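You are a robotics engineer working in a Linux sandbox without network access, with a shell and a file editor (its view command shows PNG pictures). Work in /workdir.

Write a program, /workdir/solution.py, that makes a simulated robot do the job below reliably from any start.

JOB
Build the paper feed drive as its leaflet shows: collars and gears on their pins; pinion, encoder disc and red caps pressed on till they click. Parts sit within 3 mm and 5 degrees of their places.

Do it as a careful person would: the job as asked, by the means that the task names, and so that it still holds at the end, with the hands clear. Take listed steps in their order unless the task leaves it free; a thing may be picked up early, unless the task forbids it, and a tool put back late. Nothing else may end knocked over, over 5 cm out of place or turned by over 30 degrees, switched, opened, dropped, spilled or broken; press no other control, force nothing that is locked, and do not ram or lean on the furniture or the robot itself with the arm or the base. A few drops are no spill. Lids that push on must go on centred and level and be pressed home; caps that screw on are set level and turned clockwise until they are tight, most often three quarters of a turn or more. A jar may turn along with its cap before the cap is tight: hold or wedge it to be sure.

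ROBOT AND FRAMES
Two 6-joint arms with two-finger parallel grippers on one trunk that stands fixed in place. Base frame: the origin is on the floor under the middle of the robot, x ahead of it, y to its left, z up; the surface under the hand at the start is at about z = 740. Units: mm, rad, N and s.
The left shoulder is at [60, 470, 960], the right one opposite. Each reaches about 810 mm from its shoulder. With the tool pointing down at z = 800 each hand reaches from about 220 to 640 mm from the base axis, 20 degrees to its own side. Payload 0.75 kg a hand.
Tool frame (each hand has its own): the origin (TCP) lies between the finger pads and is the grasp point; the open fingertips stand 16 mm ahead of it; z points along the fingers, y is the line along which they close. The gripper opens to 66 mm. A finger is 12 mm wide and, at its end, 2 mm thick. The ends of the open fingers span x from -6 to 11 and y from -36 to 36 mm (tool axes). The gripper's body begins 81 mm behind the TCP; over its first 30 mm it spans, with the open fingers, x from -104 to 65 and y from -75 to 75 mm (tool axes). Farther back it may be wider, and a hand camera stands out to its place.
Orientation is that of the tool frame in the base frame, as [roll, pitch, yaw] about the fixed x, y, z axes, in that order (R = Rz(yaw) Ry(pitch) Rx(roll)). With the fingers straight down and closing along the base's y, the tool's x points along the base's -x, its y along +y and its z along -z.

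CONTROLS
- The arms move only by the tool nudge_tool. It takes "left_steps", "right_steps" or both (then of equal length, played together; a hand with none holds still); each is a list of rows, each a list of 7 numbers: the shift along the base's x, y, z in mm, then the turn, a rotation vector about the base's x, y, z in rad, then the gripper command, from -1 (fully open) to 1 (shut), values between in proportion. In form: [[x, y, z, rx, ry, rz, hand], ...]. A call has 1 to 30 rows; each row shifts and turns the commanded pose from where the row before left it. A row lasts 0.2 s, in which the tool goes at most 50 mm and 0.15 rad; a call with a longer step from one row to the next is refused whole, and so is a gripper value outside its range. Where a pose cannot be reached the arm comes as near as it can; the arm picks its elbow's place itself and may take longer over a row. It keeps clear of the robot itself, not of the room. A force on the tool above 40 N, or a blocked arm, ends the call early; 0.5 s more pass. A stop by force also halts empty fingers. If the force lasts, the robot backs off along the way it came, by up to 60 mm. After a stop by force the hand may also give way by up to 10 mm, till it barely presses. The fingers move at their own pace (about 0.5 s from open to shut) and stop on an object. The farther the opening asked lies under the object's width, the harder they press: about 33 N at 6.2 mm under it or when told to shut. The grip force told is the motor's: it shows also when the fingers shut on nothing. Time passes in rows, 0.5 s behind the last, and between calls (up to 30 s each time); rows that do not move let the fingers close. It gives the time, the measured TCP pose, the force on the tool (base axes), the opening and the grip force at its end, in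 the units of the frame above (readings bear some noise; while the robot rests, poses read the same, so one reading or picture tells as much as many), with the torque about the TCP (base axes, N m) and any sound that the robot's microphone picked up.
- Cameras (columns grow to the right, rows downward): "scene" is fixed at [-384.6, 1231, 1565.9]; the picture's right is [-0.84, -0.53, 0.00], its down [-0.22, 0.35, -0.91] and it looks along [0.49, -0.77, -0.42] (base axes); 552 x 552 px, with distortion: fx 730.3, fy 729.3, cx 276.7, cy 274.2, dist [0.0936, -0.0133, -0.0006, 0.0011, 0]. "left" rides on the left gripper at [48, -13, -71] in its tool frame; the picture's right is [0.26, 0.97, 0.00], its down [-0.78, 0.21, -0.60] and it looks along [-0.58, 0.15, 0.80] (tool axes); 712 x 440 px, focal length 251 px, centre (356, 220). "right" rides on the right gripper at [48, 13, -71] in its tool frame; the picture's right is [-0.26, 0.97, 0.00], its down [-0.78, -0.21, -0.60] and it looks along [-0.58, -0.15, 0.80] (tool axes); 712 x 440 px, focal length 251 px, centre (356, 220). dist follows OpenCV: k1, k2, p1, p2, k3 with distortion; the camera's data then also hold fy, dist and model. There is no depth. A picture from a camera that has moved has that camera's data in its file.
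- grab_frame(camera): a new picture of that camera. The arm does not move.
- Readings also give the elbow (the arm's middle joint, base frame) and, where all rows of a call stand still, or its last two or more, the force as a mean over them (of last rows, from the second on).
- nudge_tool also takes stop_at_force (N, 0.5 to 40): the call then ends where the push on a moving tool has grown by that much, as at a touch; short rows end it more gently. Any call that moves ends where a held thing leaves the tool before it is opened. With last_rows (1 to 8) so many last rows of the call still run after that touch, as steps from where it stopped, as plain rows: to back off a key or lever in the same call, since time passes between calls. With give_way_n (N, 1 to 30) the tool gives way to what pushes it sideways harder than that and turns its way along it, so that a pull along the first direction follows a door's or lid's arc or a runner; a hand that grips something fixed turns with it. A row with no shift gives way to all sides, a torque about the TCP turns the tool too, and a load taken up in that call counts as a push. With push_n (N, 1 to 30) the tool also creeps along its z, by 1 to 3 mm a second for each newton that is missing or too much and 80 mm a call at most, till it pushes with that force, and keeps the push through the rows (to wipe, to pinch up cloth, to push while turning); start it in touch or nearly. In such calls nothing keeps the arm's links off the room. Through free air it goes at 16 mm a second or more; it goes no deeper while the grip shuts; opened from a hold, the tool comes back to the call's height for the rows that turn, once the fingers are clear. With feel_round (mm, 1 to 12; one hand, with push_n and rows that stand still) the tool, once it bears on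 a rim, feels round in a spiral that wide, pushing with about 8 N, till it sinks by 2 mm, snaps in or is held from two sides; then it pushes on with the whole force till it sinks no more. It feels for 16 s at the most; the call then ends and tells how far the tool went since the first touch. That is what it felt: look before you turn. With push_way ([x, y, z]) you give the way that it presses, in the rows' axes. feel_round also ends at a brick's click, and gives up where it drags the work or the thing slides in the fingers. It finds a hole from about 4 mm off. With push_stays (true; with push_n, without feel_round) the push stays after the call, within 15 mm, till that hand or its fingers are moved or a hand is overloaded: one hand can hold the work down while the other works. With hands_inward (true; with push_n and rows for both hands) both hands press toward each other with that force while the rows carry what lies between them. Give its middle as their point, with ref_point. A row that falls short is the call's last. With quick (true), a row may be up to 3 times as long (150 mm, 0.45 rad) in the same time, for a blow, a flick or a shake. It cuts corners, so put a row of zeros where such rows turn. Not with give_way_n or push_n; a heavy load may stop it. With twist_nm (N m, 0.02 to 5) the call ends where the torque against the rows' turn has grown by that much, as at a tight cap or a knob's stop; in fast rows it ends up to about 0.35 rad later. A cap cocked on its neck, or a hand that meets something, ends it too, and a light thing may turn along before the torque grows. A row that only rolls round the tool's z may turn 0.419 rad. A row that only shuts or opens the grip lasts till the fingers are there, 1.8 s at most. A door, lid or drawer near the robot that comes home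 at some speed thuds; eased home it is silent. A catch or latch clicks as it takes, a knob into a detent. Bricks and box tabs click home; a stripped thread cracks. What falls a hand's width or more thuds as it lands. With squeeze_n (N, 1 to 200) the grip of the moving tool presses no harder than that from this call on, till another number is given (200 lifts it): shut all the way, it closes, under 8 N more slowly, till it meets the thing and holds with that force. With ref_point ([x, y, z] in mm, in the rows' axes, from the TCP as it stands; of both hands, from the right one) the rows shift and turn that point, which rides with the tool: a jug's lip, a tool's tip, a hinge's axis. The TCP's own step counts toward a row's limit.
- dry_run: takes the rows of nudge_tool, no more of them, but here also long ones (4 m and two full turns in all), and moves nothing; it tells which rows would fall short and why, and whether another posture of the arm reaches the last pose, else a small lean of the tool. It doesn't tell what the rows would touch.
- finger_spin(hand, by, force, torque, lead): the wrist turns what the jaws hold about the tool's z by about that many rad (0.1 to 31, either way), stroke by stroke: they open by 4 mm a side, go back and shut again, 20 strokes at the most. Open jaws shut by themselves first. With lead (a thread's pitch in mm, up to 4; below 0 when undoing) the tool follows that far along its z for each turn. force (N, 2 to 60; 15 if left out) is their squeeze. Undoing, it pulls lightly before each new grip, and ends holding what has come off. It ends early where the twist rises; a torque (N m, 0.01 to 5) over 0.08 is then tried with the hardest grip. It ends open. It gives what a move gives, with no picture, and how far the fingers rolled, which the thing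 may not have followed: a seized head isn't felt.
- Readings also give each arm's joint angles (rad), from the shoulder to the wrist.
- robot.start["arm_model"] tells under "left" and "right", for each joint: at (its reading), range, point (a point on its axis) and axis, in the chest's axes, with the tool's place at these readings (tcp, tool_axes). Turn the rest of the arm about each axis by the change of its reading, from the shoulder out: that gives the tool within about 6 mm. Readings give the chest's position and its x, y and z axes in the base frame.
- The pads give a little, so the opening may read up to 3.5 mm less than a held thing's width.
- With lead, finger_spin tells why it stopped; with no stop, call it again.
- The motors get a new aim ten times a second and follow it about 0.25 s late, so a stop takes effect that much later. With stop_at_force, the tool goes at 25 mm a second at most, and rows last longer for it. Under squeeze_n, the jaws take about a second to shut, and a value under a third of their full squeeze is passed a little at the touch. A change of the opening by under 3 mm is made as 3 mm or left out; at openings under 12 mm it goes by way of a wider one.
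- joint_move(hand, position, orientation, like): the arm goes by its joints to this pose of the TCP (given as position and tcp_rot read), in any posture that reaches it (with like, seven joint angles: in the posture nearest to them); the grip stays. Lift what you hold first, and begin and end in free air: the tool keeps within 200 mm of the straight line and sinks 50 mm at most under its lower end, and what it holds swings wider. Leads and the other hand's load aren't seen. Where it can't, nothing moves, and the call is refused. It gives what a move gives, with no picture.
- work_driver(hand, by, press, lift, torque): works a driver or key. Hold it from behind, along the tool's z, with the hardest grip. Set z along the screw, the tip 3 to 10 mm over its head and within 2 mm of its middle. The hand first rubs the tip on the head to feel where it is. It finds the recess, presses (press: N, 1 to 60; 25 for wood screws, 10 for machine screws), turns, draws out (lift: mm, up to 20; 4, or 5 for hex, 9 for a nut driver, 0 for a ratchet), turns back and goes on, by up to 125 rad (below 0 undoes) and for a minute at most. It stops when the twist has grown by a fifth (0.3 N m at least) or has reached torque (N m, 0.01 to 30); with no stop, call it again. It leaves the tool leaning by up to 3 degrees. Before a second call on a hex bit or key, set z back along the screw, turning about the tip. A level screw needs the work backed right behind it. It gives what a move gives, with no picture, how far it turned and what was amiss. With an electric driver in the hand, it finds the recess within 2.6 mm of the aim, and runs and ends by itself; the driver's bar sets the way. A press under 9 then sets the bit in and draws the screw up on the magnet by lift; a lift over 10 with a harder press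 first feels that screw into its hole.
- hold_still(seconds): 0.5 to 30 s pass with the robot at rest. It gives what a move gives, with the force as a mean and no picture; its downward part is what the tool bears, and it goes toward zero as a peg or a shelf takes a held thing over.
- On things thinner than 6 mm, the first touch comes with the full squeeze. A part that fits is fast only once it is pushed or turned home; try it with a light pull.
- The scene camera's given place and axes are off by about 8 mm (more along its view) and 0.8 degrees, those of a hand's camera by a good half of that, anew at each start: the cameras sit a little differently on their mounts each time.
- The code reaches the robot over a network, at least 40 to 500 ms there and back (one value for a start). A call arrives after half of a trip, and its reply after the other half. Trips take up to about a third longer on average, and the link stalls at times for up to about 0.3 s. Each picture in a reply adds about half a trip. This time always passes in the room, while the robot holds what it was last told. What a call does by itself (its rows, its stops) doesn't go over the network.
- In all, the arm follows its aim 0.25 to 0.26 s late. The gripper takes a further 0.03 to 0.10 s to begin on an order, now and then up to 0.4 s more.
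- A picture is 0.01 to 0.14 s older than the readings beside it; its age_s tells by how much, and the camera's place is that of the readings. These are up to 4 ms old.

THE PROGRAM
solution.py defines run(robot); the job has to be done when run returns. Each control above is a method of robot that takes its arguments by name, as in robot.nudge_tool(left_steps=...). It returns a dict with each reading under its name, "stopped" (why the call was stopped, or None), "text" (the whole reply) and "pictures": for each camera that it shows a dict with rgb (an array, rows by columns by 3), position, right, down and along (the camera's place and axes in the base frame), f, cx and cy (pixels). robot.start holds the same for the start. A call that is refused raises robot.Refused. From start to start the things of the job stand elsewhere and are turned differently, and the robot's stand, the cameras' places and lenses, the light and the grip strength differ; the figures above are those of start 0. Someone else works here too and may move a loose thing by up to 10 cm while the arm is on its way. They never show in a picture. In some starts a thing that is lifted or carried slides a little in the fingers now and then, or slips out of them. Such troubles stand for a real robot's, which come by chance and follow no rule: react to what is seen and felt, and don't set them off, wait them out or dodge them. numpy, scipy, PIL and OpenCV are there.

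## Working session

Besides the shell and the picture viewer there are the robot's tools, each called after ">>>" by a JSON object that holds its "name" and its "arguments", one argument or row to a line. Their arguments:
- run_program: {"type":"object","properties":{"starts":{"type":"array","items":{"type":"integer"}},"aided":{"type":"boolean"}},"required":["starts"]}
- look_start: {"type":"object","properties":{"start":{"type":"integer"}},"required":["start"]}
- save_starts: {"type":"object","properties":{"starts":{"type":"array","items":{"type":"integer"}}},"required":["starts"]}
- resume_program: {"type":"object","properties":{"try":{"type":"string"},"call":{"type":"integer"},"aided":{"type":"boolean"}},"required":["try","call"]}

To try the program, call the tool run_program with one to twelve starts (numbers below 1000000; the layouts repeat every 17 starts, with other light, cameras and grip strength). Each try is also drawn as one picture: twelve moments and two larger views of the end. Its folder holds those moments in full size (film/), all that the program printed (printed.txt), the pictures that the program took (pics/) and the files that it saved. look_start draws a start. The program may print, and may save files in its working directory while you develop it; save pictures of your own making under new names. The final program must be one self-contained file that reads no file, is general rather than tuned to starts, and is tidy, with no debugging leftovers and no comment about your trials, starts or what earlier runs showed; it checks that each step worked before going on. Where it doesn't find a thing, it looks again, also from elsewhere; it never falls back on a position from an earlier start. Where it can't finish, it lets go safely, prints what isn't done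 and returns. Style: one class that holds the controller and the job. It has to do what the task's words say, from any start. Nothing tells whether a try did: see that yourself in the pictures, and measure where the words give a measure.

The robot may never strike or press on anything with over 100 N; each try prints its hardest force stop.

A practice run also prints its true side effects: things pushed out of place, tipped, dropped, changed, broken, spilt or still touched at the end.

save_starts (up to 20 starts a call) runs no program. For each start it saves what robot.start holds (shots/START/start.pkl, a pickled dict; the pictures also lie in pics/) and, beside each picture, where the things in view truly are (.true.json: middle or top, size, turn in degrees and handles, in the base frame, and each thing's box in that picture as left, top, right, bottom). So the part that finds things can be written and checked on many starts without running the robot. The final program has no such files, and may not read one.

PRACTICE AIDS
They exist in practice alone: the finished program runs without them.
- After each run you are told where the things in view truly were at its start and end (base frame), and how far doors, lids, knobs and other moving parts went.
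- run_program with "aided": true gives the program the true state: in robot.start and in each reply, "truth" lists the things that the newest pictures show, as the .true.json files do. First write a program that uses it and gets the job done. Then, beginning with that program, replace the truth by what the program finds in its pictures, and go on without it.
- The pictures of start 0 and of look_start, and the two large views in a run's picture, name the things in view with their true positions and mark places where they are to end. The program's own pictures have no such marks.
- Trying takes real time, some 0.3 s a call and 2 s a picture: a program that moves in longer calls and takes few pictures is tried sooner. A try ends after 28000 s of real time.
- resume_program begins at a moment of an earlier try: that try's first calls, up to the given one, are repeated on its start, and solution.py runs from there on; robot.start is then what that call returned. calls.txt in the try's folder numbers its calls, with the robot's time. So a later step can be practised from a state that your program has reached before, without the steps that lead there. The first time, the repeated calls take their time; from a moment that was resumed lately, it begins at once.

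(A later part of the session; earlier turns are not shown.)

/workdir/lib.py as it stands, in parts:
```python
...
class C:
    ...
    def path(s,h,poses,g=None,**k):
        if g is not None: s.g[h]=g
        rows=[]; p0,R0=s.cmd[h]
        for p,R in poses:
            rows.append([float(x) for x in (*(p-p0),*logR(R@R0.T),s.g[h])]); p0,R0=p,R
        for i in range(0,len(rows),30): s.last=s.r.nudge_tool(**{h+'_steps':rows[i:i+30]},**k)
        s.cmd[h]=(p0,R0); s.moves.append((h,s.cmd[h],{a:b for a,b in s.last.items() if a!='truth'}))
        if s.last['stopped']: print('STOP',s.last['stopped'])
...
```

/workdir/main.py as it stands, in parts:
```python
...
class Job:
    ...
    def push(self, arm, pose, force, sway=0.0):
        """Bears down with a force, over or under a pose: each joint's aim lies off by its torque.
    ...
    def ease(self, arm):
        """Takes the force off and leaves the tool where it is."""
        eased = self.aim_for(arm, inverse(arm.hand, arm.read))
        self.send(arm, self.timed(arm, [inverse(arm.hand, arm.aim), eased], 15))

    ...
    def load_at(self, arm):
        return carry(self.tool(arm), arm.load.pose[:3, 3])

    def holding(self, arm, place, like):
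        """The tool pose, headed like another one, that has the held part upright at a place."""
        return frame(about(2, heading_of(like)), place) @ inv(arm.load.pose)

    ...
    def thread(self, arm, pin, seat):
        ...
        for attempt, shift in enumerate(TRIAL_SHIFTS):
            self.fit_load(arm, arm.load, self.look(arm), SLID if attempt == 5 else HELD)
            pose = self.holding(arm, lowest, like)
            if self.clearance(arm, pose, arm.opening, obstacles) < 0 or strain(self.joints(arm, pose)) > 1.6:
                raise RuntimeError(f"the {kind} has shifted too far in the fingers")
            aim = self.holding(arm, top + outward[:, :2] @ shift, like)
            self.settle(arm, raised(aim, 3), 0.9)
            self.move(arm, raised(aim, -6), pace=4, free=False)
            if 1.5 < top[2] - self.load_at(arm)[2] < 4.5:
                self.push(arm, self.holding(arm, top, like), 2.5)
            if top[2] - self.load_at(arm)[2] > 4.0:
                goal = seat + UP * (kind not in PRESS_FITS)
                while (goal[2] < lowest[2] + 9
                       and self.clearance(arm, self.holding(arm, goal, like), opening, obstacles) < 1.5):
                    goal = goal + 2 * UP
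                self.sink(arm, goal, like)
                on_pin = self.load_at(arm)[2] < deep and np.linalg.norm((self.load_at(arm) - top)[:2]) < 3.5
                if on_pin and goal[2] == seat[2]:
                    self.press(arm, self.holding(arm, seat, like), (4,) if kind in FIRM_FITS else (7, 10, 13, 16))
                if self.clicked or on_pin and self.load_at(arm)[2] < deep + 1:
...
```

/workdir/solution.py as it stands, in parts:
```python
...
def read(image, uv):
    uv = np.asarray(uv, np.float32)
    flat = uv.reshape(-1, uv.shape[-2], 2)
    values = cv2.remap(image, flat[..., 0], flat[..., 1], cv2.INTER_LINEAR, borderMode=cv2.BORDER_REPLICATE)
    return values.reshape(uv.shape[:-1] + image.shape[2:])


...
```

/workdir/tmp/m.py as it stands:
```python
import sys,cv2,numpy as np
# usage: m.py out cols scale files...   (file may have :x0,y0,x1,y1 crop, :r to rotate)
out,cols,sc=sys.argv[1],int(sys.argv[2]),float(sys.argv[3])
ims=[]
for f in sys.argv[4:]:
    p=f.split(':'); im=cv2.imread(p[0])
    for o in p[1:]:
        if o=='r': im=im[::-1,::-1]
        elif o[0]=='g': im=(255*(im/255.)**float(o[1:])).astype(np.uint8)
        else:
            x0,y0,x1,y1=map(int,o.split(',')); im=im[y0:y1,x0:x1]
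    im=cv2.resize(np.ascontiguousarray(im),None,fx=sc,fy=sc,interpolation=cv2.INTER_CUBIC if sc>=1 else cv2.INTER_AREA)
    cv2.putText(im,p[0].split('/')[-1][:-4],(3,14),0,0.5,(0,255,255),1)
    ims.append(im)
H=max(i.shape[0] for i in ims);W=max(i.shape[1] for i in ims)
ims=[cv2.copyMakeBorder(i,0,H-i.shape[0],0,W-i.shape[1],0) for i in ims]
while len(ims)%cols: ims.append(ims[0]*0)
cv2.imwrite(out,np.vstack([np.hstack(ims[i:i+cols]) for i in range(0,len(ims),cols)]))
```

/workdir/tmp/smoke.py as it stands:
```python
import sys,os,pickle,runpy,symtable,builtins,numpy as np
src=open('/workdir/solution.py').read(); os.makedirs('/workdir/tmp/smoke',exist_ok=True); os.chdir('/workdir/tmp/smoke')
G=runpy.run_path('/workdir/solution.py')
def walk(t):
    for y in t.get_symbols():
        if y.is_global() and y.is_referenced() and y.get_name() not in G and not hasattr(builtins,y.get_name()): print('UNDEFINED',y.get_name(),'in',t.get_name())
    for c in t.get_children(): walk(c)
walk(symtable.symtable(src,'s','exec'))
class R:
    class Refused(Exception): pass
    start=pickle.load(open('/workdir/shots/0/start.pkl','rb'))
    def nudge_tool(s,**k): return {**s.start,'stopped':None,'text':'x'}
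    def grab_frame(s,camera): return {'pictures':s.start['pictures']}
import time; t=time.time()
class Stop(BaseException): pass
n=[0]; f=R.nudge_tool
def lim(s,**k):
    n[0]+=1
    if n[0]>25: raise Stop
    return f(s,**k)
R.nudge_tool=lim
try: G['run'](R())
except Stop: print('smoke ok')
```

```bash
cd /workdir && python3 - <<'EOF'
s = open('main.py').read()
old = """            if 1.5 < top[2] - self.load_at(arm)[2] < 4.5:
                self.push(arm, self.holding(arm, top, like), 2.5)
            if top[2] - self.load_at(arm)[2] > 4.0:
"""
new = """            if 1.5 < top[2] - self.load_at(arm)[2] < 4.5 and not self.clicked:
                self.push(arm, self.holding(arm, top, like), 2.5)
            if self.clicked:
                self.ease(arm)
                return
            if top[2] - self.load_at(arm)[2] > 4.0:
"""
assert s.count(old) == 1
open('main.py', 'w').write(s.replace(old, new))
EOF
python3 mk.py final && python3 tmp/smoke.py; diff old/final3.py solution.py; awk 'length>120' solution.py | wc -l; grep -n "^class \|^def run\|open(\|pickle\|import " solution.py; sed -n 1,30p solution.py; tail -8 solution.py
cp solution.py old/final4.py; cp main.py old/main12.py
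```

```text
UNDEFINED lean in top
UNDEFINED pitch in top
the plate was not found
smoke ok
1489c1489
<             if 1.5 < top[2] - self.load_at(arm)[2] < 4.5:
---
>             if 1.5 < top[2] - self.load_at(arm)[2] < 4.5 and not self.clicked:
1490a1491,1493
>             if self.clicked:
>                 self.ease(arm)
>                 return
0
2:from collections import Counter
3:from functools import lru_cache
4:from itertools import product
5:from types import SimpleNamespace as Record
7:import cv2
8:import numpy as np
9:from scipy.ndimage import gaussian_filter1d, maximum_filter1d
10:from scipy.spatial import ConvexHull, cKDTree
11:from scipy.spatial.transform import Rotation
871:class Job:
1677:def run(robot):
"""Builds the paper feed drive: finds plate and parts with the hand cameras and fits them in the leaflet's order."""
from collections import Counter
from functools import lru_cache
from itertools import product
from types import SimpleNamespace as Record

import cv2
import numpy as np
from scipy.ndimage import gaussian_filter1d, maximum_filter1d
from scipy.spatial import ConvexHull, cKDTree
from scipy.spatial.transform import Rotation

UP = np.array([0.0, 0.0, 1.0])
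SIDE = {"left": 1, "right": -1}
GLARE = 243


# ---------------------------------------------------------------- geometry

def unit(v):
    return v / np.maximum(np.linalg.norm(v, axis=-1, keepdims=True), 1e-9)


def turn(vector):
    return Rotation.from_rotvec(vector).as_matrix()


def turn_vector(matrix):
    return Rotation.from_matrix(matrix).as_rotvec()

            if step >= len(self.fitted):
                print(f"not done: the {kind} is not on the {pin} pin")
            elif not self.fitted[step].home:
                print(f"not done: the {kind} on the {pin} pin has not clicked")


def run(robot):
    Job(robot).build()
```

>>> {"name": "run_program", "arguments": {
  "starts": [8012,8013,8014,8015,8016,8017,8018,8019,8020,8021,8022,8023]
}}

```text
start 8012: the program ran to its end; ended at 791 s after 430 calls; force stops 0; side effects: none; picture: runs/041_start8012/film.png
truly, at the start (base frame, mm): white gear middle [489.0, -219.0, 755.0], turned 125.0 degrees; black gear middle [420.0, -210.0, 755.0], turned -90.0 degrees; short collar middle [501.0, 294.0, 744.0], turned 14.0 degrees; cream gear middle [500.0, 160.0, 755.0], turned -90.0 degrees; tall collar middle [460.0, 228.0, 755.0], turned -102.0 degrees; orange gear middle [475.0, -289.0, 755.0], turned 50.0 degrees; grey gear middle [512.0, 235.0, 755.0], turned -90.0 degrees; short collar middle [329.0, 187.0, 750.0], turned 118.0 degrees; green gear middle [339.0, -259.0, 755.0], turned 86.0 degrees; tall collar middle [324.0, -35.0, 755.0], turned -1.0 degrees; motor pinion middle [377.0, 258.0, 755.0], turned 35.0 degrees; encoder disc middle [361.0, 117.0, 753.0], turned -113.0 degrees; retaining cap middle [439.0, 287.0, 746.0], turned -25.0 degrees; retaining cap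 middle [328.0, 51.0, 752.0], turned 86.0 degrees; retaining cap middle [346.0, 220.0, 752.0], turned -121.0 degrees; retaining cap middle [382.0, 185.0, 752.0], turned -29.0 degrees
truly, at the end (base frame, mm): white gear middle [462.0, -2.0, 765.0], turned 158.0 degrees; black gear middle [479.0, 30.0, 774.0], turned -39.0 degrees; cream gear middle [467.0, 65.0, 783.0], turned -107.0 degrees; tall collar middle [465.0, -112.0, 765.0], turned -156.0 degrees; orange gear middle [463.0, -53.0, 765.0], turned 95.0 degrees; grey gear middle [477.0, -78.0, 774.0], turned -145.0 degrees; green gear middle [465.0, -112.0, 783.0], turned 158.0 degrees; tall collar middle [467.0, 65.0, 765.0], turned 31.0 degrees; motor pinion middle [474.0, -30.0, 765.0], turned -31.0 degrees; encoder disc middle [474.0, -30.0, 781.0], turned 165.0 degrees; retaining cap middle [467.0, 65.0, 799.0], turned 55.0 degrees; retaining cap middle [465.0, -112.0, 799.0], turned 50.0 degrees; retaining cap middle [461.0, -2.0, 781.0], turned 162.0 degrees; retaining cap middle [463.0, -53.0, 781.0], turned -91.0 degrees; retaining cap middle [480.0, 30.0, 790.0], turned 144.0 degrees; retaining cap middle [477.0, -78.0, 790.0], turned -121.0 degrees

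start 8013: the program ran to its end; ended at 901 s after 471 calls; force stops 0; side effects: none; picture: runs/041_start8013/film.png
truly, at the start (base frame, mm): white gear middle [507.0, -155.0, 755.0], turned -90.0 degrees; black gear middle [360.0, -227.0, 755.0], turned 128.0 degrees; short collar middle [570.0, 339.0, 744.0], turned 97.0 degrees; cream gear middle [500.0, 210.0, 755.0], turned -90.0 degrees; tall collar middle [357.0, 270.0, 755.0], turned -139.0 degrees; orange gear middle [350.0, -137.0, 755.0], turned -3.0 degrees; grey gear middle [472.0, 288.0, 755.0], turned -100.0 degrees; short collar middle [393.0, 156.0, 750.0], turned 27.0 degrees; green gear middle [507.0, -238.0, 755.0], turned -90.0 degrees; tall collar middle [319.0, 175.0, 755.0], turned 60.0 degrees; motor pinion middle [392.0, 111.0, 755.0], turned 169.0 degrees; encoder disc middle [402.0, 200.0, 753.0], turned 53.0 degrees; retaining cap middle [334.0, 11.0, 752.0], turned -17.0 degrees; retaining cap middle [320.0, 270.0, 752.0], turned -30.0 degrees; retaining cap middle [390.0, 28.0, 752.0], turned 111.0 degrees; retaining cap middle [413.0, -125.0, 752.0], turned -29.0 degrees
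truly, at the end (base frame, mm): white gear middle [461.0, 47.0, 765.0], turned -57.0 degrees; black gear middle [480.0, 79.0, 774.0], turned -144.0 degrees; cream gear middle [467.0, 114.0, 783.0], turned -118.0 degrees; tall collar middle [465.0, -63.0, 765.0], turned 112.0 degrees; orange gear middle [463.0, -4.0, 765.0], turned 35.0 degrees; grey gear middle [477.0, -28.0, 774.0], turned -164.0 degrees; green gear middle [464.0, -63.0, 783.0], turned -56.0 degrees; tall collar middle [467.0, 114.0, 765.0], turned -37.0 degrees; encoder disc middle [474.0, 20.0, 781.0], turned 15.0 degrees; retaining cap middle [461.0, 47.0, 781.0], turned 14.0 degrees; retaining cap middle [467.0, 114.0, 799.0], turned 136.0 degrees; retaining cap middle [463.0, -4.0, 781.0], turned 110.0 degrees; retaining cap middle [480.0, 79.0, 790.0], turned 9.0 degrees; retaining cap middle [465.0, -63.0, 799.0], turned -92.0 degrees; retaining cap middle [477.0, -29.0, 790.0], turned 167.0 degrees; waste ink beaker middle [620.0, -415.0, 778.0], turned -90.0 degrees

start 8014: the program ran to its end; ended at 847 s after 462 calls; force stops 0; side effects: none; picture: runs/041_start8014/film.png
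truly, at the start (base frame, mm): white gear middle [441.0, -112.0, 755.0], turned 115.0 degrees; black gear middle [370.0, -110.0, 755.0], turned -90.0 degrees; short collar middle [334.0, 260.0, 750.0], turned -43.0 degrees; cream gear middle [450.0, 260.0, 755.0], turned -90.0 degrees; tall collar middle [480.0, 393.0, 749.0], turned 121.0 degrees; orange gear middle [325.0, -199.0, 755.0], turned -163.0 degrees; grey gear middle [462.0, 335.0, 755.0], turned -90.0 degrees; short collar middle [342.0, 154.0, 750.0], turned 27.0 degrees; green gear middle [433.0, -207.0, 755.0], turned -50.0 degrees; tall collar middle [358.0, 393.0, 749.0], turned -32.0 degrees; motor pinion middle [285.0, 274.0, 755.0], turned -12.0 degrees; encoder disc middle [305.0, 210.0, 753.0], turned -93.0 degrees; retaining cap middle [279.0, 364.0, 752.0], turned 155.0 degrees; retaining cap middle [275.0, 51.0, 752.0], turned -126.0 degrees; retaining cap middle [370.0, -170.0, 752.0], turned -9.0 degrees; retaining cap middle [273.0, -167.0, 752.0], turned -28.0 degrees
truly, at the end (base frame, mm): white gear middle [412.0, 98.0, 765.0], turned 145.0 degrees; black gear middle [430.0, 130.0, 774.0], turned -33.0 degrees; cream gear middle [417.0, 164.0, 783.0], turned -117.0 degrees; tall collar middle [415.0, -13.0, 765.0], turned 5.0 degrees; orange gear middle [414.0, 47.0, 765.0], turned -79.0 degrees; grey gear middle [428.0, 22.0, 774.0], turned -152.0 degrees; green gear middle [415.0, -12.0, 783.0], turned -10.0 degrees; tall collar middle [417.0, 164.0, 765.0], turned -132.0 degrees; encoder disc middle [424.0, 70.0, 781.0], turned 177.0 degrees; retaining cap middle [412.0, 98.0, 781.0], turned 34.0 degrees; retaining cap middle [430.0, 129.0, 790.0], turned 30.0 degrees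; retaining cap middle [427.0, 22.0, 790.0], turned 69.0 degrees; retaining cap middle [415.0, -13.0, 799.0], turned -172.0 degrees; retaining cap middle [413.0, 46.0, 781.0], turned 100.0 degrees; retaining cap middle [417.0, 164.0, 799.0], turned -68.0 degrees; waste ink beaker middle [570.0, -365.0, 778.0], turned -90.0 degrees

start 8015: the program ran to its end; ended at 992 s after 471 calls; force stops 0; side effects: none; picture: runs/041_start8015/film.png
truly, at the start (base frame, mm): white gear middle [557.0, -155.0, 755.0], turned -90.0 degrees; black gear middle [479.0, -205.0, 755.0], turned -62.0 degrees; short collar middle [508.0, 311.0, 750.0], turned -62.0 degrees; cream gear middle [550.0, 210.0, 755.0], turned -90.0 degrees; tall collar middle [431.0, 64.0, 755.0], turned 54.0 degrees; orange gear middle [427.0, 15.0, 755.0], turned 127.0 degrees; grey gear middle [562.0, 285.0, 755.0], turned -90.0 degrees; short collar middle [372.0, 150.0, 750.0], turned -44.0 degrees; green gear middle [557.0, -238.0, 755.0], turned -90.0 degrees; tall collar middle [454.0, 265.0, 755.0], turned -96.0 degrees; motor pinion middle [385.0, 99.0, 755.0], turned 25.0 degrees; encoder disc middle [433.0, 163.0, 753.0], turned -100.0 degrees; retaining cap middle [379.0, 292.0, 752.0], turned -35.0 degrees; retaining cap middle [621.0, 257.0, 746.0], turned -7.0 degrees; retaining cap middle [391.0, -244.0, 752.0], turned -3.0 degrees; retaining cap middle [372.0, 234.0, 752.0], turned -56.0 degrees
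truly, at the end (base frame, mm): white gear middle [511.0, 48.0, 765.0], turned -59.0 degrees; black gear middle [530.0, 80.0, 774.0], turned 2.0 degrees; cream gear middle [517.0, 115.0, 783.0], turned -108.0 degrees; tall collar middle [515.0, -62.0, 765.0], turned 46.0 degrees; orange gear middle [513.0, -3.0, 765.0], turned 120.0 degrees; grey gear middle [528.0, -28.0, 774.0], turned -146.0 degrees; green gear middle [515.0, -63.0, 783.0], turned -65.0 degrees; tall collar middle [517.0, 115.0, 765.0], turned -128.0 degrees; encoder disc middle [524.0, 20.0, 781.0], turned -141.0 degrees; retaining cap middle [513.0, -3.0, 781.0], turned -107.0 degrees; retaining cap middle [530.0, 80.0, 790.0], turned -25.0 degrees; retaining cap middle [517.0, 115.0, 799.0], turned 30.0 degrees; retaining cap middle [511.0, 48.0, 781.0], turned -94.0 degrees; retaining cap middle [527.0, -28.0, 790.0], turned 60.0 degrees; retaining cap middle [515.0, -62.0, 799.0], turned -103.0 degrees; funnel middle [675.0, -215.0, 769.0], turned -70.0 degrees

start 8016: the program ran to its end; ended at 1011 s after 566 calls; force stops 0; side effects: none; picture: runs/041_start8016/film.png
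truly, at the start (base frame, mm): white gear middle [607.0, -105.0, 755.0], turned -90.0 degrees; black gear middle [520.0, -110.0, 755.0], turned -90.0 degrees; short collar middle [442.0, 387.0, 744.0], turned -144.0 degrees; cream gear middle [600.0, 260.0, 755.0], turned -90.0 degrees; tall collar middle [469.0, 240.0, 755.0], turned 118.0 degrees; orange gear middle [512.0, -188.0, 755.0], turned 141.0 degrees; grey gear middle [549.0, 342.0, 755.0], turned 33.0 degrees; short collar middle [668.0, 343.0, 744.0], turned -154.0 degrees; green gear middle [607.0, -188.0, 755.0], turned -90.0 degrees; tall collar middle [430.0, 286.0, 755.0], turned 37.0 degrees; motor pinion middle [454.0, 73.0, 755.0], turned 156.0 degrees; encoder disc middle [466.0, 191.0, 753.0], turned -4.0 degrees; retaining cap middle [498.0, 304.0, 752.0], turned -139.0 degrees; retaining cap middle [459.0, -29.0, 752.0], turned 31.0 degrees; retaining cap middle [467.0, -70.0, 752.0], turned 7.0 degrees; retaining cap middle [488.0, -24.0, 752.0], turned 92.0 degrees
truly, at the end (base frame, mm): white gear middle [562.0, 97.0, 765.0], turned -62.0 degrees; black gear middle [580.0, 130.0, 774.0], turned -56.0 degrees; cream gear middle [567.0, 165.0, 783.0], turned -100.0 degrees; tall collar middle [565.0, -13.0, 765.0], turned 74.0 degrees; orange gear middle [563.0, 47.0, 765.0], turned 177.0 degrees; grey gear middle [577.0, 21.0, 774.0], turned -23.0 degrees; green gear middle [565.0, -12.0, 783.0], turned -61.0 degrees; tall collar middle [567.0, 165.0, 765.0], turned 11.0 degrees; motor pinion middle [574.0, 70.0, 765.0], turned 116.0 degrees; encoder disc middle [574.0, 70.0, 781.0], turned -37.0 degrees; retaining cap middle [580.0, 129.0, 790.0], turned 179.0 degrees; retaining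 cap middle [563.0, 46.0, 781.0], turned 29.0 degrees; retaining cap middle [577.0, 22.0, 790.0], turned 5.0 degrees; retaining cap middle [561.0, 98.0, 781.0], turned 103.0 degrees; retaining cap middle [567.0, 165.0, 799.0], turned -104.0 degrees; retaining cap middle [565.0, -12.0, 799.0], turned -42.0 degrees

start 8017: the program ran to its end; ended at 982 s after 553 calls; force stops 0; side effects: none; picture: runs/041_start8017/film.png
truly, at the start (base frame, mm): white gear middle [507.0, -155.0, 755.0], turned -90.0 degrees; black gear middle [384.0, -160.0, 755.0], turned -94.0 degrees; short collar middle [324.0, 313.0, 750.0], turned -151.0 degrees; cream gear middle [389.0, 214.0, 755.0], turned -91.0 degrees; tall collar middle [569.0, 299.0, 749.0], turned -14.0 degrees; orange gear middle [365.0, -262.0, 755.0], turned 74.0 degrees; grey gear middle [512.0, 285.0, 755.0], turned -90.0 degrees; short collar middle [336.0, 54.0, 750.0], turned 42.0 degrees; green gear middle [529.0, -238.0, 755.0], turned -120.0 degrees; tall collar middle [322.0, 151.0, 755.0], turned 40.0 degrees; motor pinion middle [389.0, -87.0, 755.0], turned 42.0 degrees; encoder disc middle [383.0, 25.0, 753.0], turned 78.0 degrees; retaining cap middle [413.0, 277.0, 752.0], turned -104.0 degrees; retaining cap middle [366.0, 147.0, 752.0], turned -91.0 degrees; retaining cap middle [332.0, -33.0, 752.0], turned 93.0 degrees; retaining cap middle [432.0, -247.0, 752.0], turned -11.0 degrees
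truly, at the end (base frame, mm): white gear middle [462.0, 48.0, 765.0], turned -58.0 degrees; black gear middle [480.0, 79.0, 774.0], turned -18.0 degrees; cream gear middle [467.0, 115.0, 783.0], turned -117.0 degrees; tall collar middle [467.0, 115.0, 765.0], turned -29.0 degrees; orange gear middle [463.0, -3.0, 765.0], turned 133.0 degrees; grey gear middle [477.0, -28.0, 774.0], turned -147.0 degrees; green gear middle [465.0, -62.0, 783.0], turned -87.0 degrees; tall collar middle [465.0, -62.0, 765.0], turned -78.0 degrees; encoder disc middle [474.0, 21.0, 781.0], turned 77.0 degrees; retaining cap middle [461.0, 48.0, 781.0], turned -160.0 degrees; retaining cap middle [480.0, 80.0, 790.0], turned -164.0 degrees; retaining cap middle [465.0, -62.0, 799.0], turned 63.0 degrees; retaining cap middle [477.0, -28.0, 790.0], turned 41.0 degrees; retaining cap middle [463.0, -3.0, 781.0], turned 65.0 degrees; retaining cap middle [467.0, 115.0, 799.0], turned -65.0 degrees; waste ink beaker middle [620.0, -415.0, 778.0], turned -90.0 degrees

start 8018: the program ran to its end; ended at 1359 s after 621 calls; force stops 0; side effects: none; picture: runs/041_start8018/film.png
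truly, at the start (base frame, mm): white gear middle [435.0, -151.0, 755.0], turned -136.0 degrees; black gear middle [528.0, -233.0, 755.0], turned -171.0 degrees; short collar middle [504.0, 154.0, 750.0], turned -15.0 degrees; cream gear middle [600.0, 160.0, 755.0], turned -90.0 degrees; tall collar middle [468.0, 344.0, 749.0], turned -142.0 degrees; orange gear middle [619.0, -316.0, 755.0], turned -131.0 degrees; grey gear middle [612.0, 235.0, 755.0], turned -90.0 degrees; short collar middle [435.0, 221.0, 750.0], turned -177.0 degrees; green gear middle [436.0, -300.0, 755.0], turned -172.0 degrees; tall collar middle [571.0, 231.0, 755.0], turned -10.0 degrees; motor pinion middle [478.0, 199.0, 755.0], turned 177.0 degrees; encoder disc middle [530.0, 198.0, 753.0], turned 23.0 degrees; retaining cap middle [498.0, -120.0, 752.0], turned 90.0 degrees; retaining cap middle [493.0, -15.0, 752.0], turned -179.0 degrees; retaining cap middle [602.0, -263.0, 752.0], turned -92.0 degrees; retaining cap middle [420.0, -39.0, 752.0], turned -100.0 degrees
truly, at the end (base frame, mm): white gear middle [561.0, -2.0, 765.0], turned -111.0 degrees; black gear middle [579.0, 29.0, 774.0], turned -178.0 degrees; cream gear middle [567.0, 64.0, 783.0], turned -114.0 degrees; tall collar middle [567.0, 64.0, 765.0], turned 150.0 degrees; orange gear middle [563.0, -54.0, 765.0], turned -91.0 degrees; grey gear middle [577.0, -79.0, 774.0], turned -70.0 degrees; green gear middle [564.0, -113.0, 783.0], turned -132.0 degrees; tall collar middle [564.0, -113.0, 765.0], turned -58.0 degrees; encoder disc middle [574.0, -30.0, 781.0], turned 29.0 degrees; retaining cap middle [565.0, -113.0, 799.0], turned 97.0 degrees; retaining cap middle [563.0, -54.0, 781.0], turned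 179.0 degrees; retaining cap middle [577.0, -79.0, 790.0], turned -68.0 degrees; retaining cap middle [567.0, 64.0, 799.0], turned -130.0 degrees; retaining cap middle [561.0, -3.0, 781.0], turned -117.0 degrees; retaining cap middle [580.0, 29.0, 790.0], turned -5.0 degrees; waste ink beaker middle [720.0, -465.0, 778.0], turned -90.0 degrees

start 8019: the program ran to its end; ended at 1023 s after 528 calls; force stops 0; side effects: none; picture: runs/041_start8019/film.png
truly, at the start (base frame, mm): white gear middle [607.0, -105.0, 755.0], turned -90.0 degrees; black gear middle [514.0, -127.0, 755.0], turned 5.0 degrees; short collar middle [419.0, 315.0, 750.0], turned -97.0 degrees; cream gear middle [600.0, 260.0, 755.0], turned -90.0 degrees; tall collar middle [501.0, 391.0, 749.0], turned 87.0 degrees; orange gear middle [458.0, -17.0, 755.0], turned 23.0 degrees; grey gear middle [612.0, 335.0, 755.0], turned -90.0 degrees; short collar middle [482.0, 361.0, 750.0], turned 37.0 degrees; green gear middle [624.0, -200.0, 755.0], turned -136.0 degrees; tall collar middle [478.0, 313.0, 755.0], turned -64.0 degrees; motor pinion middle [467.0, 119.0, 755.0], turned -33.0 degrees; encoder disc middle [443.0, 236.0, 753.0], turned 129.0 degrees; retaining cap middle [464.0, 32.0, 752.0], turned -148.0 degrees; retaining cap middle [420.0, 98.0, 752.0], turned -46.0 degrees; retaining cap middle [600.0, 395.0, 746.0], turned 63.0 degrees; retaining cap middle [496.0, 34.0, 752.0], turned 175.0 degrees
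truly, at the end (base frame, mm): white gear middle [561.0, 98.0, 765.0], turned -67.0 degrees; black gear middle [580.0, 130.0, 774.0], turned 41.0 degrees; cream gear middle [567.0, 165.0, 783.0], turned -100.0 degrees; tall collar middle [567.0, 165.0, 765.0], turned -9.0 degrees; orange gear middle [563.0, 46.0, 765.0], turned 33.0 degrees; grey gear middle [578.0, 22.0, 774.0], turned -139.0 degrees; green gear middle [565.0, -12.0, 783.0], turned -106.0 degrees; tall collar middle [565.0, -12.0, 765.0], turned -117.0 degrees; encoder disc middle [574.0, 71.0, 781.0], turned 84.0 degrees; retaining cap middle [561.0, 98.0, 781.0], turned -146.0 degrees; retaining cap middle [580.0, 130.0, 790.0], turned -53.0 degrees; retaining cap middle [567.0, 165.0, 799.0], turned -44.0 degrees; retaining cap middle [563.0, 47.0, 781.0], turned 160.0 degrees; retaining cap middle [565.0, -12.0, 799.0], turned 127.0 degrees; retaining cap middle [577.0, 22.0, 790.0], turned 9.0 degrees; blue job board middle [532.0, 70.0, 747.0], turned -90.0 degrees
the motor pinion is no longer where it was

start 8020: the program ran to its end; ended at 940 s after 512 calls; force stops 0; side effects: none; picture: runs/041_start8020/film.png
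truly, at the start (base frame, mm): white gear middle [313.0, -77.0, 755.0], turned -92.0 degrees; black gear middle [370.0, -160.0, 755.0], turned -90.0 degrees; short collar middle [411.0, 308.0, 750.0], turned 158.0 degrees; cream gear middle [450.0, 210.0, 755.0], turned -90.0 degrees; tall collar middle [517.0, 257.0, 749.0], turned 47.0 degrees; orange gear middle [289.0, -176.0, 755.0], turned -62.0 degrees; grey gear middle [462.0, 285.0, 755.0], turned -90.0 degrees; short collar middle [289.0, 303.0, 750.0], turned -133.0 degrees; green gear middle [457.0, -238.0, 755.0], turned -90.0 degrees; tall collar middle [346.0, 64.0, 755.0], turned -137.0 degrees; motor pinion middle [372.0, 190.0, 755.0], turned -90.0 degrees; encoder disc middle [300.0, 220.0, 753.0], turned 96.0 degrees; retaining cap middle [291.0, 175.0, 752.0], turned 29.0 degrees; retaining cap middle [327.0, 150.0, 752.0], turned 162.0 degrees; retaining cap middle [279.0, 337.0, 746.0], turned -109.0 degrees; retaining cap middle [336.0, -253.0, 752.0], turned 50.0 degrees
truly, at the end (base frame, mm): white gear middle [412.0, 48.0, 765.0], turned 3.0 degrees; black gear middle [429.0, 79.0, 774.0], turned -18.0 degrees; cream gear middle [417.0, 114.0, 783.0], turned -112.0 degrees; tall collar middle [417.0, 115.0, 765.0], turned 28.0 degrees; orange gear middle [413.0, -4.0, 765.0], turned 39.0 degrees; grey gear middle [428.0, -29.0, 774.0], turned -148.0 degrees; green gear middle [416.0, -62.0, 783.0], turned -49.0 degrees; tall collar middle [415.0, -63.0, 765.0], turned 133.0 degrees; motor pinion middle [424.0, 20.0, 765.0], turned -129.0 degrees; encoder disc middle [424.0, 20.0, 781.0], turned -15.0 degrees; retaining cap middle [427.0, -28.0, 790.0], turned -93.0 degrees;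 retaining cap middle [430.0, 79.0, 790.0], turned 85.0 degrees; retaining cap middle [417.0, 115.0, 799.0], turned -10.0 degrees; retaining cap middle [415.0, -62.0, 799.0], turned 121.0 degrees; retaining cap middle [413.0, -4.0, 781.0], turned 33.0 degrees; retaining cap middle [412.0, 48.0, 781.0], turned -140.0 degrees
the retaining cap slipped out of the fingers

start 8021: the program ran to its end; ended at 1126 s after 591 calls; force stops 0; side effects: none; picture: runs/041_start8021/film.png
truly, at the start (base frame, mm): white gear middle [609.0, -200.0, 755.0], turned 91.0 degrees; black gear middle [603.0, -113.0, 755.0], turned 76.0 degrees; short collar middle [476.0, 255.0, 750.0], turned 149.0 degrees; cream gear middle [525.0, 310.0, 755.0], turned 96.0 degrees; tall collar middle [551.0, 256.0, 755.0], turned -108.0 degrees; orange gear middle [538.0, -157.0, 755.0], turned -170.0 degrees; grey gear middle [612.0, 335.0, 755.0], turned -90.0 degrees; short collar middle [478.0, 104.0, 750.0], turned 49.0 degrees; green gear middle [442.0, -172.0, 755.0], turned -48.0 degrees; tall collar middle [429.0, 132.0, 755.0], turned 174.0 degrees; motor pinion middle [646.0, 397.0, 747.0], turned -40.0 degrees; encoder disc middle [431.0, 255.0, 753.0], turned -40.0 degrees; retaining cap middle [475.0, 209.0, 752.0], turned 19.0 degrees; retaining cap middle [430.0, 15.0, 752.0], turned -9.0 degrees; retaining cap middle [444.0, 336.0, 752.0], turned 78.0 degrees; retaining cap middle [434.0, -33.0, 752.0], turned -37.0 degrees
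truly, at the end (base frame, mm): white gear middle [562.0, 99.0, 765.0], turned 126.0 degrees; black gear middle [579.0, 130.0, 774.0], turned 115.0 degrees; cream gear middle [567.0, 165.0, 783.0], turned 69.0 degrees; tall collar middle [567.0, 165.0, 765.0], turned -123.0 degrees; orange gear middle [563.0, 47.0, 765.0], turned -145.0 degrees; grey gear middle [577.0, 22.0, 774.0], turned -140.0 degrees; green gear middle [565.0, -12.0, 783.0], turned -15.0 degrees; tall collar middle [565.0, -12.0, 765.0], turned 144.0 degrees; motor pinion middle [574.0, 71.0, 765.0], turned 169.0 degrees; encoder disc middle [574.0, 71.0, 781.0], turned -86.0 degrees; retaining cap middle [565.0, -12.0, 799.0], turned -24.0 degrees; retaining cap middle [563.0, 47.0, 781.0], turned -13.0 degrees; retaining cap middle [567.0, 165.0, 799.0], turned 35.0 degrees; retaining cap middle [561.0, 98.0, 781.0], turned -21.0 degrees; retaining cap middle [577.0, 22.0, 790.0], turned -127.0 degrees; retaining cap middle [580.0, 130.0, 790.0], turned -162.0 degrees

start 8022: the program ran to its end; ended at 881 s after 451 calls; force stops 0; side effects: none; picture: runs/041_start8022/film.png
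truly, at the start (base frame, mm): white gear middle [442.0, -147.0, 755.0], turned 171.0 degrees; black gear middle [313.0, -223.0, 755.0], turned 76.0 degrees; short collar middle [384.0, 253.0, 750.0], turned 157.0 degrees; cream gear middle [450.0, 210.0, 755.0], turned -90.0 degrees; tall collar middle [348.0, 318.0, 755.0], turned 135.0 degrees; orange gear middle [377.0, -245.0, 755.0], turned -90.0 degrees; grey gear middle [462.0, 285.0, 755.0], turned -90.0 degrees; short collar middle [278.0, 84.0, 750.0], turned 113.0 degrees; green gear middle [471.0, -261.0, 755.0], turned -81.0 degrees; tall collar middle [338.0, 28.0, 755.0], turned 95.0 degrees; motor pinion middle [285.0, 115.0, 755.0], turned 5.0 degrees; encoder disc middle [294.0, 276.0, 753.0], turned 60.0 degrees; retaining cap middle [417.0, 305.0, 752.0], turned 79.0 degrees; retaining cap middle [353.0, 187.0, 752.0], turned 38.0 degrees; retaining cap middle [297.0, -61.0, 752.0], turned -47.0 degrees; retaining cap middle [277.0, -4.0, 752.0], turned -51.0 degrees
truly, at the end (base frame, mm): white gear middle [411.0, 48.0, 765.0], turned -166.0 degrees; black gear middle [430.0, 80.0, 774.0], turned -168.0 degrees; cream gear middle [417.0, 115.0, 783.0], turned -109.0 degrees; tall collar middle [415.0, -63.0, 765.0], turned 25.0 degrees; orange gear middle [413.0, -4.0, 765.0], turned -52.0 degrees; grey gear middle [427.0, -28.0, 774.0], turned -141.0 degrees; green gear middle [415.0, -62.0, 783.0], turned -44.0 degrees; tall collar middle [417.0, 115.0, 765.0], turned 124.0 degrees; encoder disc middle [424.0, 21.0, 781.0], turned -63.0 degrees; retaining cap middle [413.0, -3.0, 781.0], turned 17.0 degrees; retaining cap middle [411.0, 48.0, 781.0], turned -27.0 degrees; retaining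 cap middle [430.0, 80.0, 790.0], turned 38.0 degrees; retaining cap middle [417.0, 115.0, 799.0], turned 90.0 degrees; retaining cap middle [427.0, -28.0, 790.0], turned 174.0 degrees; retaining cap middle [415.0, -62.0, 799.0], turned 84.0 degrees; waste ink beaker middle [570.0, -415.0, 778.0], turned -90.0 degrees

start 8023: the program ran to its end; ended at 892 s after 432 calls; force stops 0; side effects: none; picture: runs/041_start8023/film.png
truly, at the start (base frame, mm): white gear middle [463.0, -149.0, 755.0], turned 98.0 degrees; black gear middle [305.0, -158.0, 755.0], turned -115.0 degrees; short collar middle [353.0, 382.0, 750.0], turned 24.0 degrees; cream gear middle [450.0, 310.0, 755.0], turned -90.0 degrees; tall collar middle [361.0, 442.0, 749.0], turned -71.0 degrees; orange gear middle [308.0, -39.0, 755.0], turned -66.0 degrees; grey gear middle [446.0, 403.0, 755.0], turned 17.0 degrees; short collar middle [280.0, 252.0, 750.0], turned 156.0 degrees; green gear middle [397.0, -92.0, 755.0], turned -7.0 degrees; tall collar middle [283.0, 394.0, 755.0], turned -38.0 degrees; motor pinion middle [277.0, 162.0, 755.0], turned -133.0 degrees; encoder disc middle [327.0, 284.0, 753.0], turned 114.0 degrees; retaining cap middle [270.0, 310.0, 752.0], turned -171.0 degrees; retaining cap middle [288.0, 56.0, 752.0], turned 75.0 degrees; retaining cap middle [269.0, 204.0, 752.0], turned -131.0 degrees; retaining cap middle [314.0, -91.0, 752.0], turned -50.0 degrees
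truly, at the end (base frame, mm): white gear middle [412.0, 148.0, 765.0], turned 142.0 degrees; black gear middle [429.0, 180.0, 774.0], turned -55.0 degrees; cream gear middle [417.0, 215.0, 783.0], turned -110.0 degrees; tall collar middle [417.0, 215.0, 765.0], turned -160.0 degrees; orange gear middle [414.0, 97.0, 765.0], turned -4.0 degrees; grey gear middle [427.0, 72.0, 774.0], turned -50.0 degrees; green gear middle [415.0, 37.0, 783.0], turned 2.0 degrees; tall collar middle [415.0, 38.0, 765.0], turned -144.0 degrees; encoder disc middle [424.0, 121.0, 781.0], turned 37.0 degrees; retaining cap middle [415.0, 38.0, 799.0], turned -30.0 degrees; retaining cap middle [427.0, 72.0, 790.0], turned -15.0 degrees; retaining cap middle [417.0, 215.0, 799.0], turned 58.0 degrees; retaining cap middle [412.0, 148.0, 781.0], turned -6.0 degrees; retaining cap middle [413.0, 97.0, 781.0], turned 156.0 degrees; retaining cap middle [430.0, 180.0, 790.0], turned 81.0 degrees; printer plug middle [600.0, -453.0, 778.0], turned -90.0 degrees
```

```bash
cd /workdir
files=""; for s in 8012 8013 8014 8015 8016 8017 8018 8019 8020 8021 8022 8023; do f=$(ls runs/041_start$s/pics/*.png | tail -1); files="$files $f:60,0,660,230"; echo $s $f $(cat runs/041_start$s/printed.txt | tr '\n' '|'); done
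python3 tmp/m.py tmp/end41.png 3 1 $files
ls runs/041_start8020 runs/041_start8020/film | head -40; ls runs/041_start8020/pics/*.png | wc -l; tail -150 runs/041_start8020/calls.txt | awk '{printf "%s:%s:%s ", $1,$2,substr($4,1,1)}'
```

```text
8012 runs/041_start8012/pics/479_left.png
8013 runs/041_start8013/pics/523_left.png
8014 runs/041_start8014/pics/512_left.png
8015 runs/041_start8015/pics/524_left.png
8016 runs/041_start8016/pics/620_left.png
8017 runs/041_start8017/pics/607_left.png
8018 runs/041_start8018/pics/679_right.png
8019 runs/041_start8019/pics/582_left.png the motor pinion is no longer where it was|
8020 runs/041_start8020/pics/564_left.png the retaining cap slipped out of the fingers|
8021 runs/041_start8021/pics/646_left.png
8022 runs/041_start8022/pics/503_left.png
8023 runs/041_start8023/pics/482_left.png
runs/041_start8020:
calls.txt
film
film.png
pics
printed.txt
solution.py

runs/041_start8020/film:
00_0s.png
01_44s.png
02_73s.png
03_113s.png
04_159s.png
05_228s.png
06_283s.png
07_399s.png
08_556s.png
09_724s.png
10_805s.png
11_940s.png
123
363:656.1:n 364:657.6:n 365:659.5:n 366:662.6:n 367:662.8:g 368:668.5:n 369:668.6:g 370:671.1:n 371:671.3:g 372:673.5:n 373:675.0:n 374:676.1:n 375:676.3:g 376:682.4:n 377:682.6:g 378:684.5:n 379:686.4:n 380:688.1:n 381:690.0:n 382:691.3:n 383:692.7:n 384:694.6:n 385:697.7:n 386:697.9:g 387:704.0:n 388:704.1:g 389:706.6:n 390:706.8:g 391:709.0:n 392:710.7:n 393:711.7:n 394:711.9:g 395:718.8:n 396:720.1:n 397:720.3:g 398:722.2:n 399:723.7:n 400:725.2:n 401:727.1:n 402:728.8:n 403:730.5:n 404:732.6:n 405:734.1:n 406:735.6:n 407:737.4:n 408:740.5:n 409:740.7:g 410:746.1:n 411:750.2:n 412:750.4:g 413:752.8:n 414:753.0:g 415:755.2:n 416:756.7:n 417:757.8:n 418:758.0:g 419:763.9:n 420:764.1:g 421:766.1:n 422:768.0:n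 423:769.7:n 424:771.4:n 425:773.2:n 426:774.8:n 427:776.2:n 428:777.3:n 429:779.2:n 430:782.3:n 431:782.5:g 432:789.6:n 433:796.2:n 434:799.9:n 435:800.1:g 436:802.5:n 437:802.7:g 438:804.8:n 439:806.2:n 440:807.3:n 441:807.5:g 442:813.5:n 443:814.8:n 444:816.7:n 445:818.5:n 446:825.2:n 447:826.0:n 448:826.2:g 449:830.0:n 450:830.2:g 451:832.6:n 452:832.8:g 453:835.1:n 454:836.6:n 455:837.7:n 456:837.9:g 457:842.7:n 458:842.8:g 459:844.9:n 460:846.7:n 461:848.4:n 462:850.3:n 463:851.8:n 464:853.0:n 465:854.1:n 466:856.0:n 467:859.2:n 468:859.4:g 469:865.2:n 470:865.4:g 471:867.5:n 472:867.7:g 473:869.6:n 474:871.1:n 475:872.5:n 476:873.6:n 477:873.8:g 478:880.7:n 479:880.9:g 480:882.9:n 481:884.3:n 482:885.8:n 483:887.3:n 484:889.2:n 485:890.9:n 486:892.5:n 487:894.3:n 488:896.0:n 489:897.8:n 490:899.4:n 491:900.7:n 492:901.8:n 493:903.7:n 494:906.8:n 495:906.9:g 496:910.4:n 497:910.5:g 498:912.7:n 499:914.3:n 500:915.8:n 501:917.2:n 502:918.3:n 503:920.0:n 504:921.7:n 505:923.1:n 506:927.0:n 507:928.3:n 508:929.8:n 509:931.7:n 510:934.8:n 511:935.0:g 512:940.0:n 
```

View /workdir/tmp/end41.png

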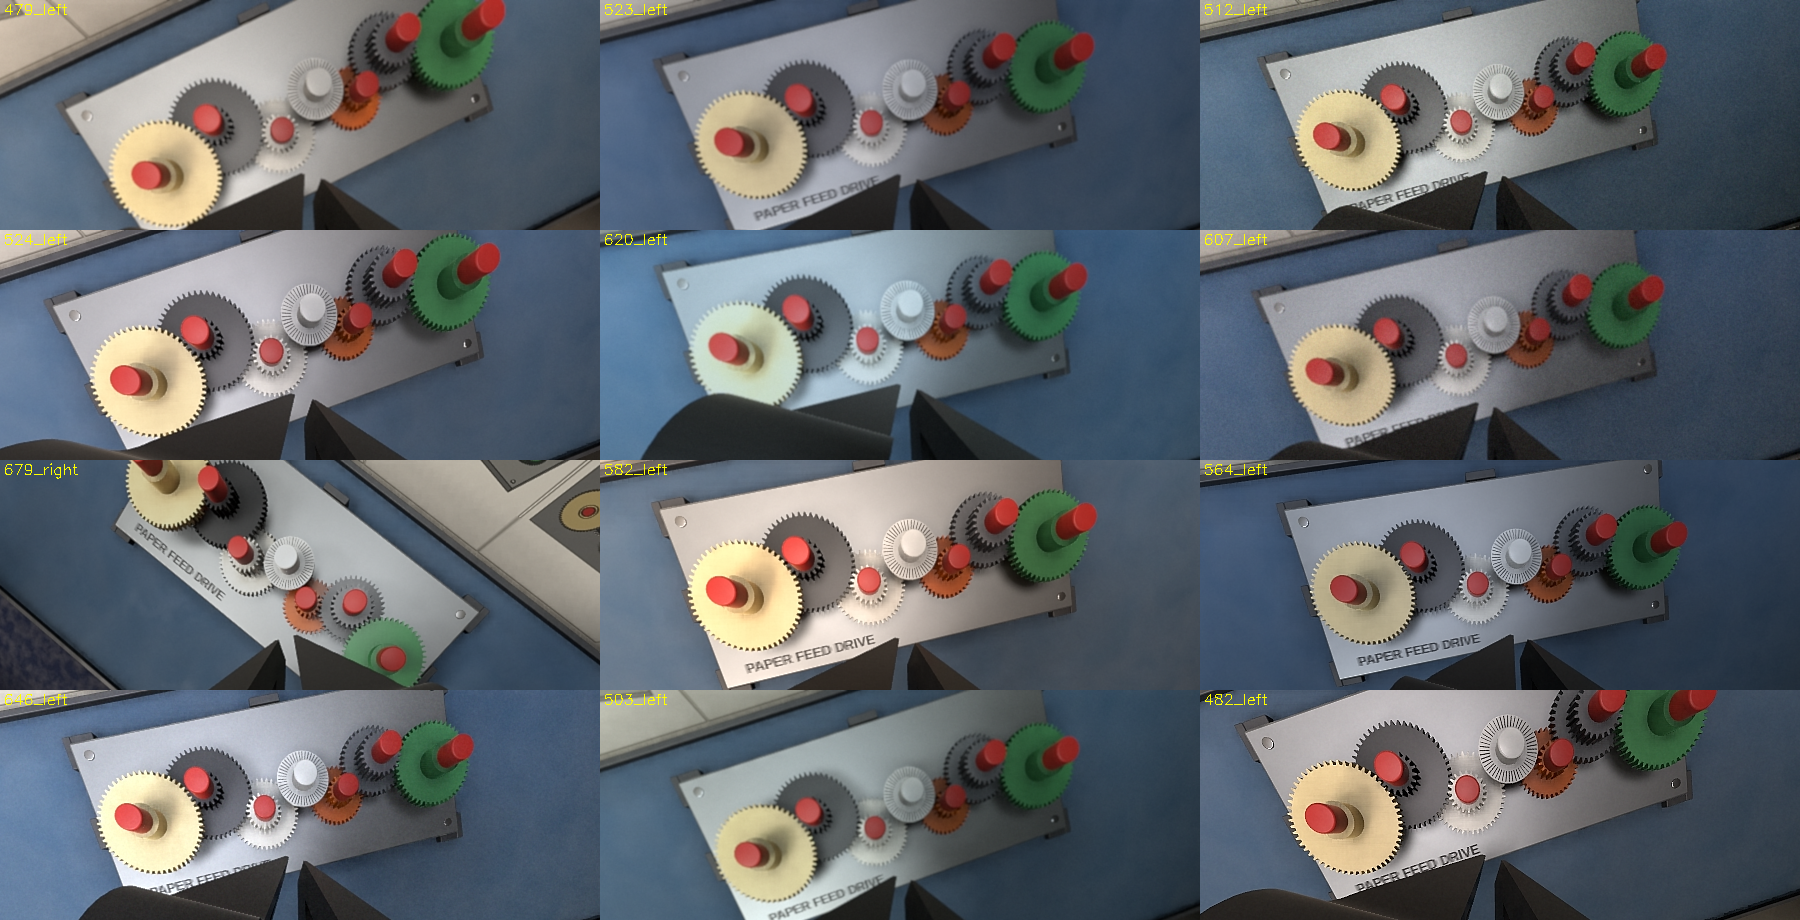

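View /workdir/runs/041_start8020/film.png

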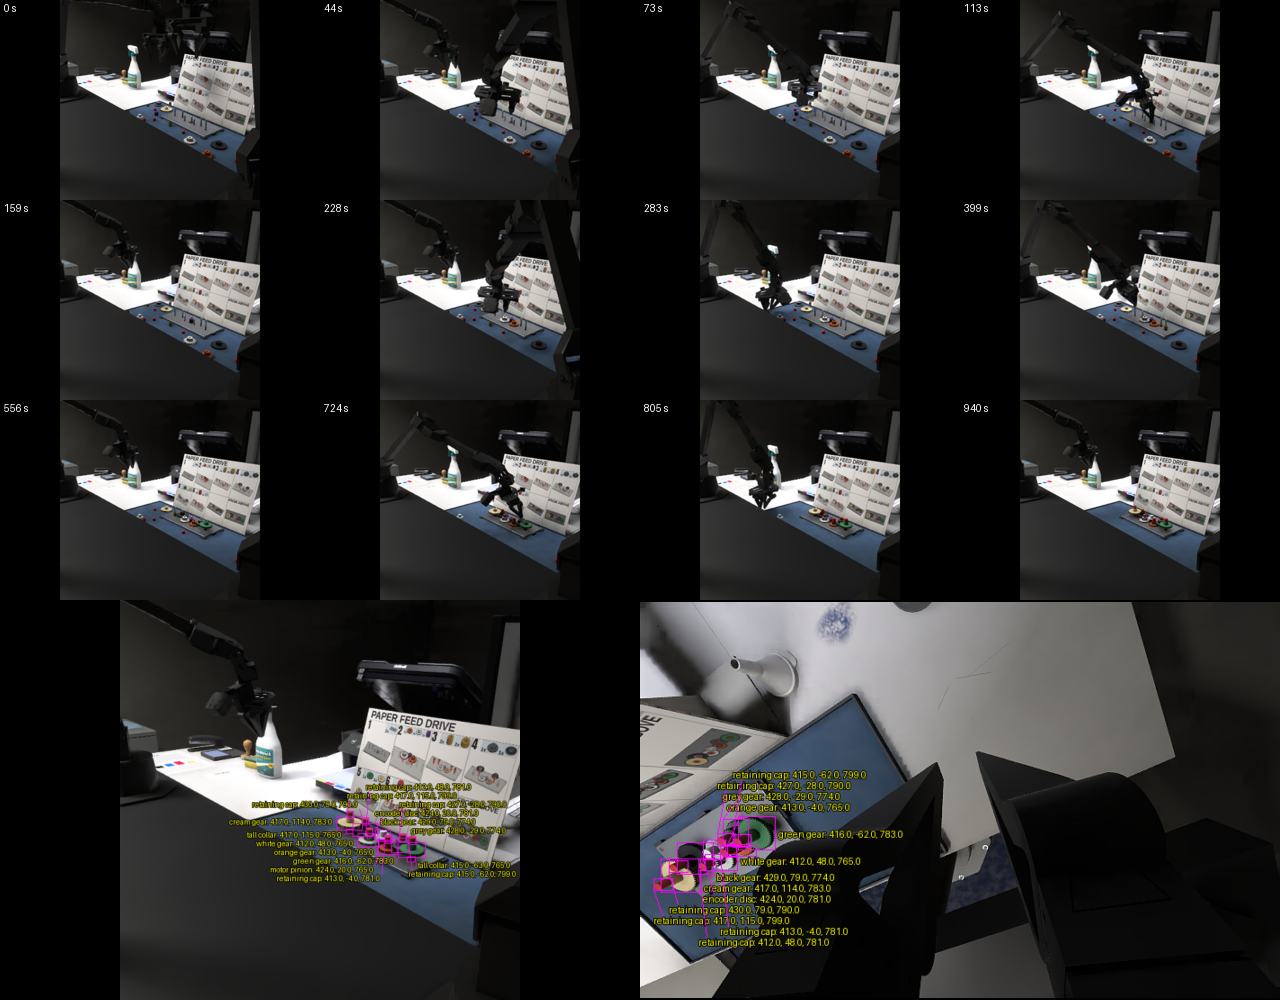

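```bash
cd /workdir && ls runs/041_start8020/pics/*.png | xargs -n1 basename | tail -26 | tr '\n' ' '; echo
python3 - <<'EOF'
import glob, os
for s in (8019,):
    calls=[l.split() for l in open(f'runs/041_start{s}/calls.txt')]
    pics=sorted(glob.glob(f'runs/041_start{s}/pics/*.png'))
    print(len(pics), [ (c[0],c[1]) for c in calls if c[3]=='grab_frame'][:60])
    print([os.path.basename(p) for p in pics][:63])
EOF
files=$(ls runs/041_start8020/pics/*.png | tail -19 | head -12 | tr '\n' ' '); python3 tmp/m.py tmp/slip8020.png 4 0.65 $files
```

```text
436_left.png 438_left.png 442_left.png 445_left.png 458_left.png 461_right.png 463_right.png 467_right.png 470_right.png 481_right.png 485_left.png 487_left.png 492_left.png 499_left.png 501_left.png 503_left.png 507_left.png 509_left.png 520_left.png 522_left.png 524_left.png 529_left.png 531_left.png 548_left.png 550_left.png 564_left.png 
132 [('6', '21.2'), ('8', '24.4'), ('10', '27.9'), ('11', '28.5'), ('13', '33.9'), ('15', '37.2'), ('17', '40.6'), ('19', '43.8'), ('21', '47.0'), ('24', '56.0'), ('25', '56.5'), ('27', '60.8'), ('29', '64.8'), ('31', '68.2'), ('33', '72.4'), ('37', '79.2'), ('39', '83.2'), ('41', '85.9'), ('45', '91.1'), ('48', '104.3'), ('53', '111.7'), ('65', '131.8'), ('68', '144.5'), ('83', '181.1'), ('86', '194.1'), ('88', '196.7'), ('92', '201.8'), ('94', '206.8'), ('105', '225.7'), ('108', '236.4'), ('110', '238.9'), ('116', '247.3'), ('118', '252.5'), ('124', '262.3'), ('127', '272.6'), ('129', '275.2'), ('133', '280.2'), ('135', '285.6'), ('144', '301.5'), ('146', '307.1'), ('148', '309.8'), ('152', '315.5'), ('154', '322.1'), ('162', '336.3'), ('164', '341.1'), ('166', '343.8'), ('170', '349.1'), ('173', '362.6'), ('183', '380.2'), ('186', '391.9'), ('188', '394.5'), ('192', '399.5'), ('194',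 '405.6'), ('204', '424.1'), ('206', '430.4'), ('208', '433.1'), ('212', '438.3'), ('214', '445.1'), ('224', '463.0'), ('226', '467.3')]
['000_left.png', '000_right.png', '000_scene.png', '009_right.png', '011_right.png', '014_right.png', '015_right.png', '018_right.png', '020_right.png', '023_right.png', '025_right.png', '028_right.png', '032_left.png', '033_left.png', '036_left.png', '038_left.png', '041_left.png', '043_left.png', '048_left.png', '051_left.png', '053_left.png', '058_left.png', '063_left.png', '069_left.png', '084_left.png', '088_left.png', '107_left.png', '111_left.png', '113_left.png', '118_left.png', '120_left.png', '133_left.png', '137_right.png', '139_right.png', '145_right.png', '148_right.png', '154_right.png', '158_left.png', '160_left.png', '164_left.png', '167_left.png', '177_left.png', '179_left.png', '181_left.png', '185_left.png', '188_left.png', '196_left.png', '199_left.png', '201_left.png', '205_left.png', '209_left.png', '219_left.png', '223_left.png', '225_left.png', '229_left.png', '231_left.png', '242_left.png', '244_left.png', '247_left.png', '251_left.png', '253_left.png', '264_left.png', '266_left.png']
```

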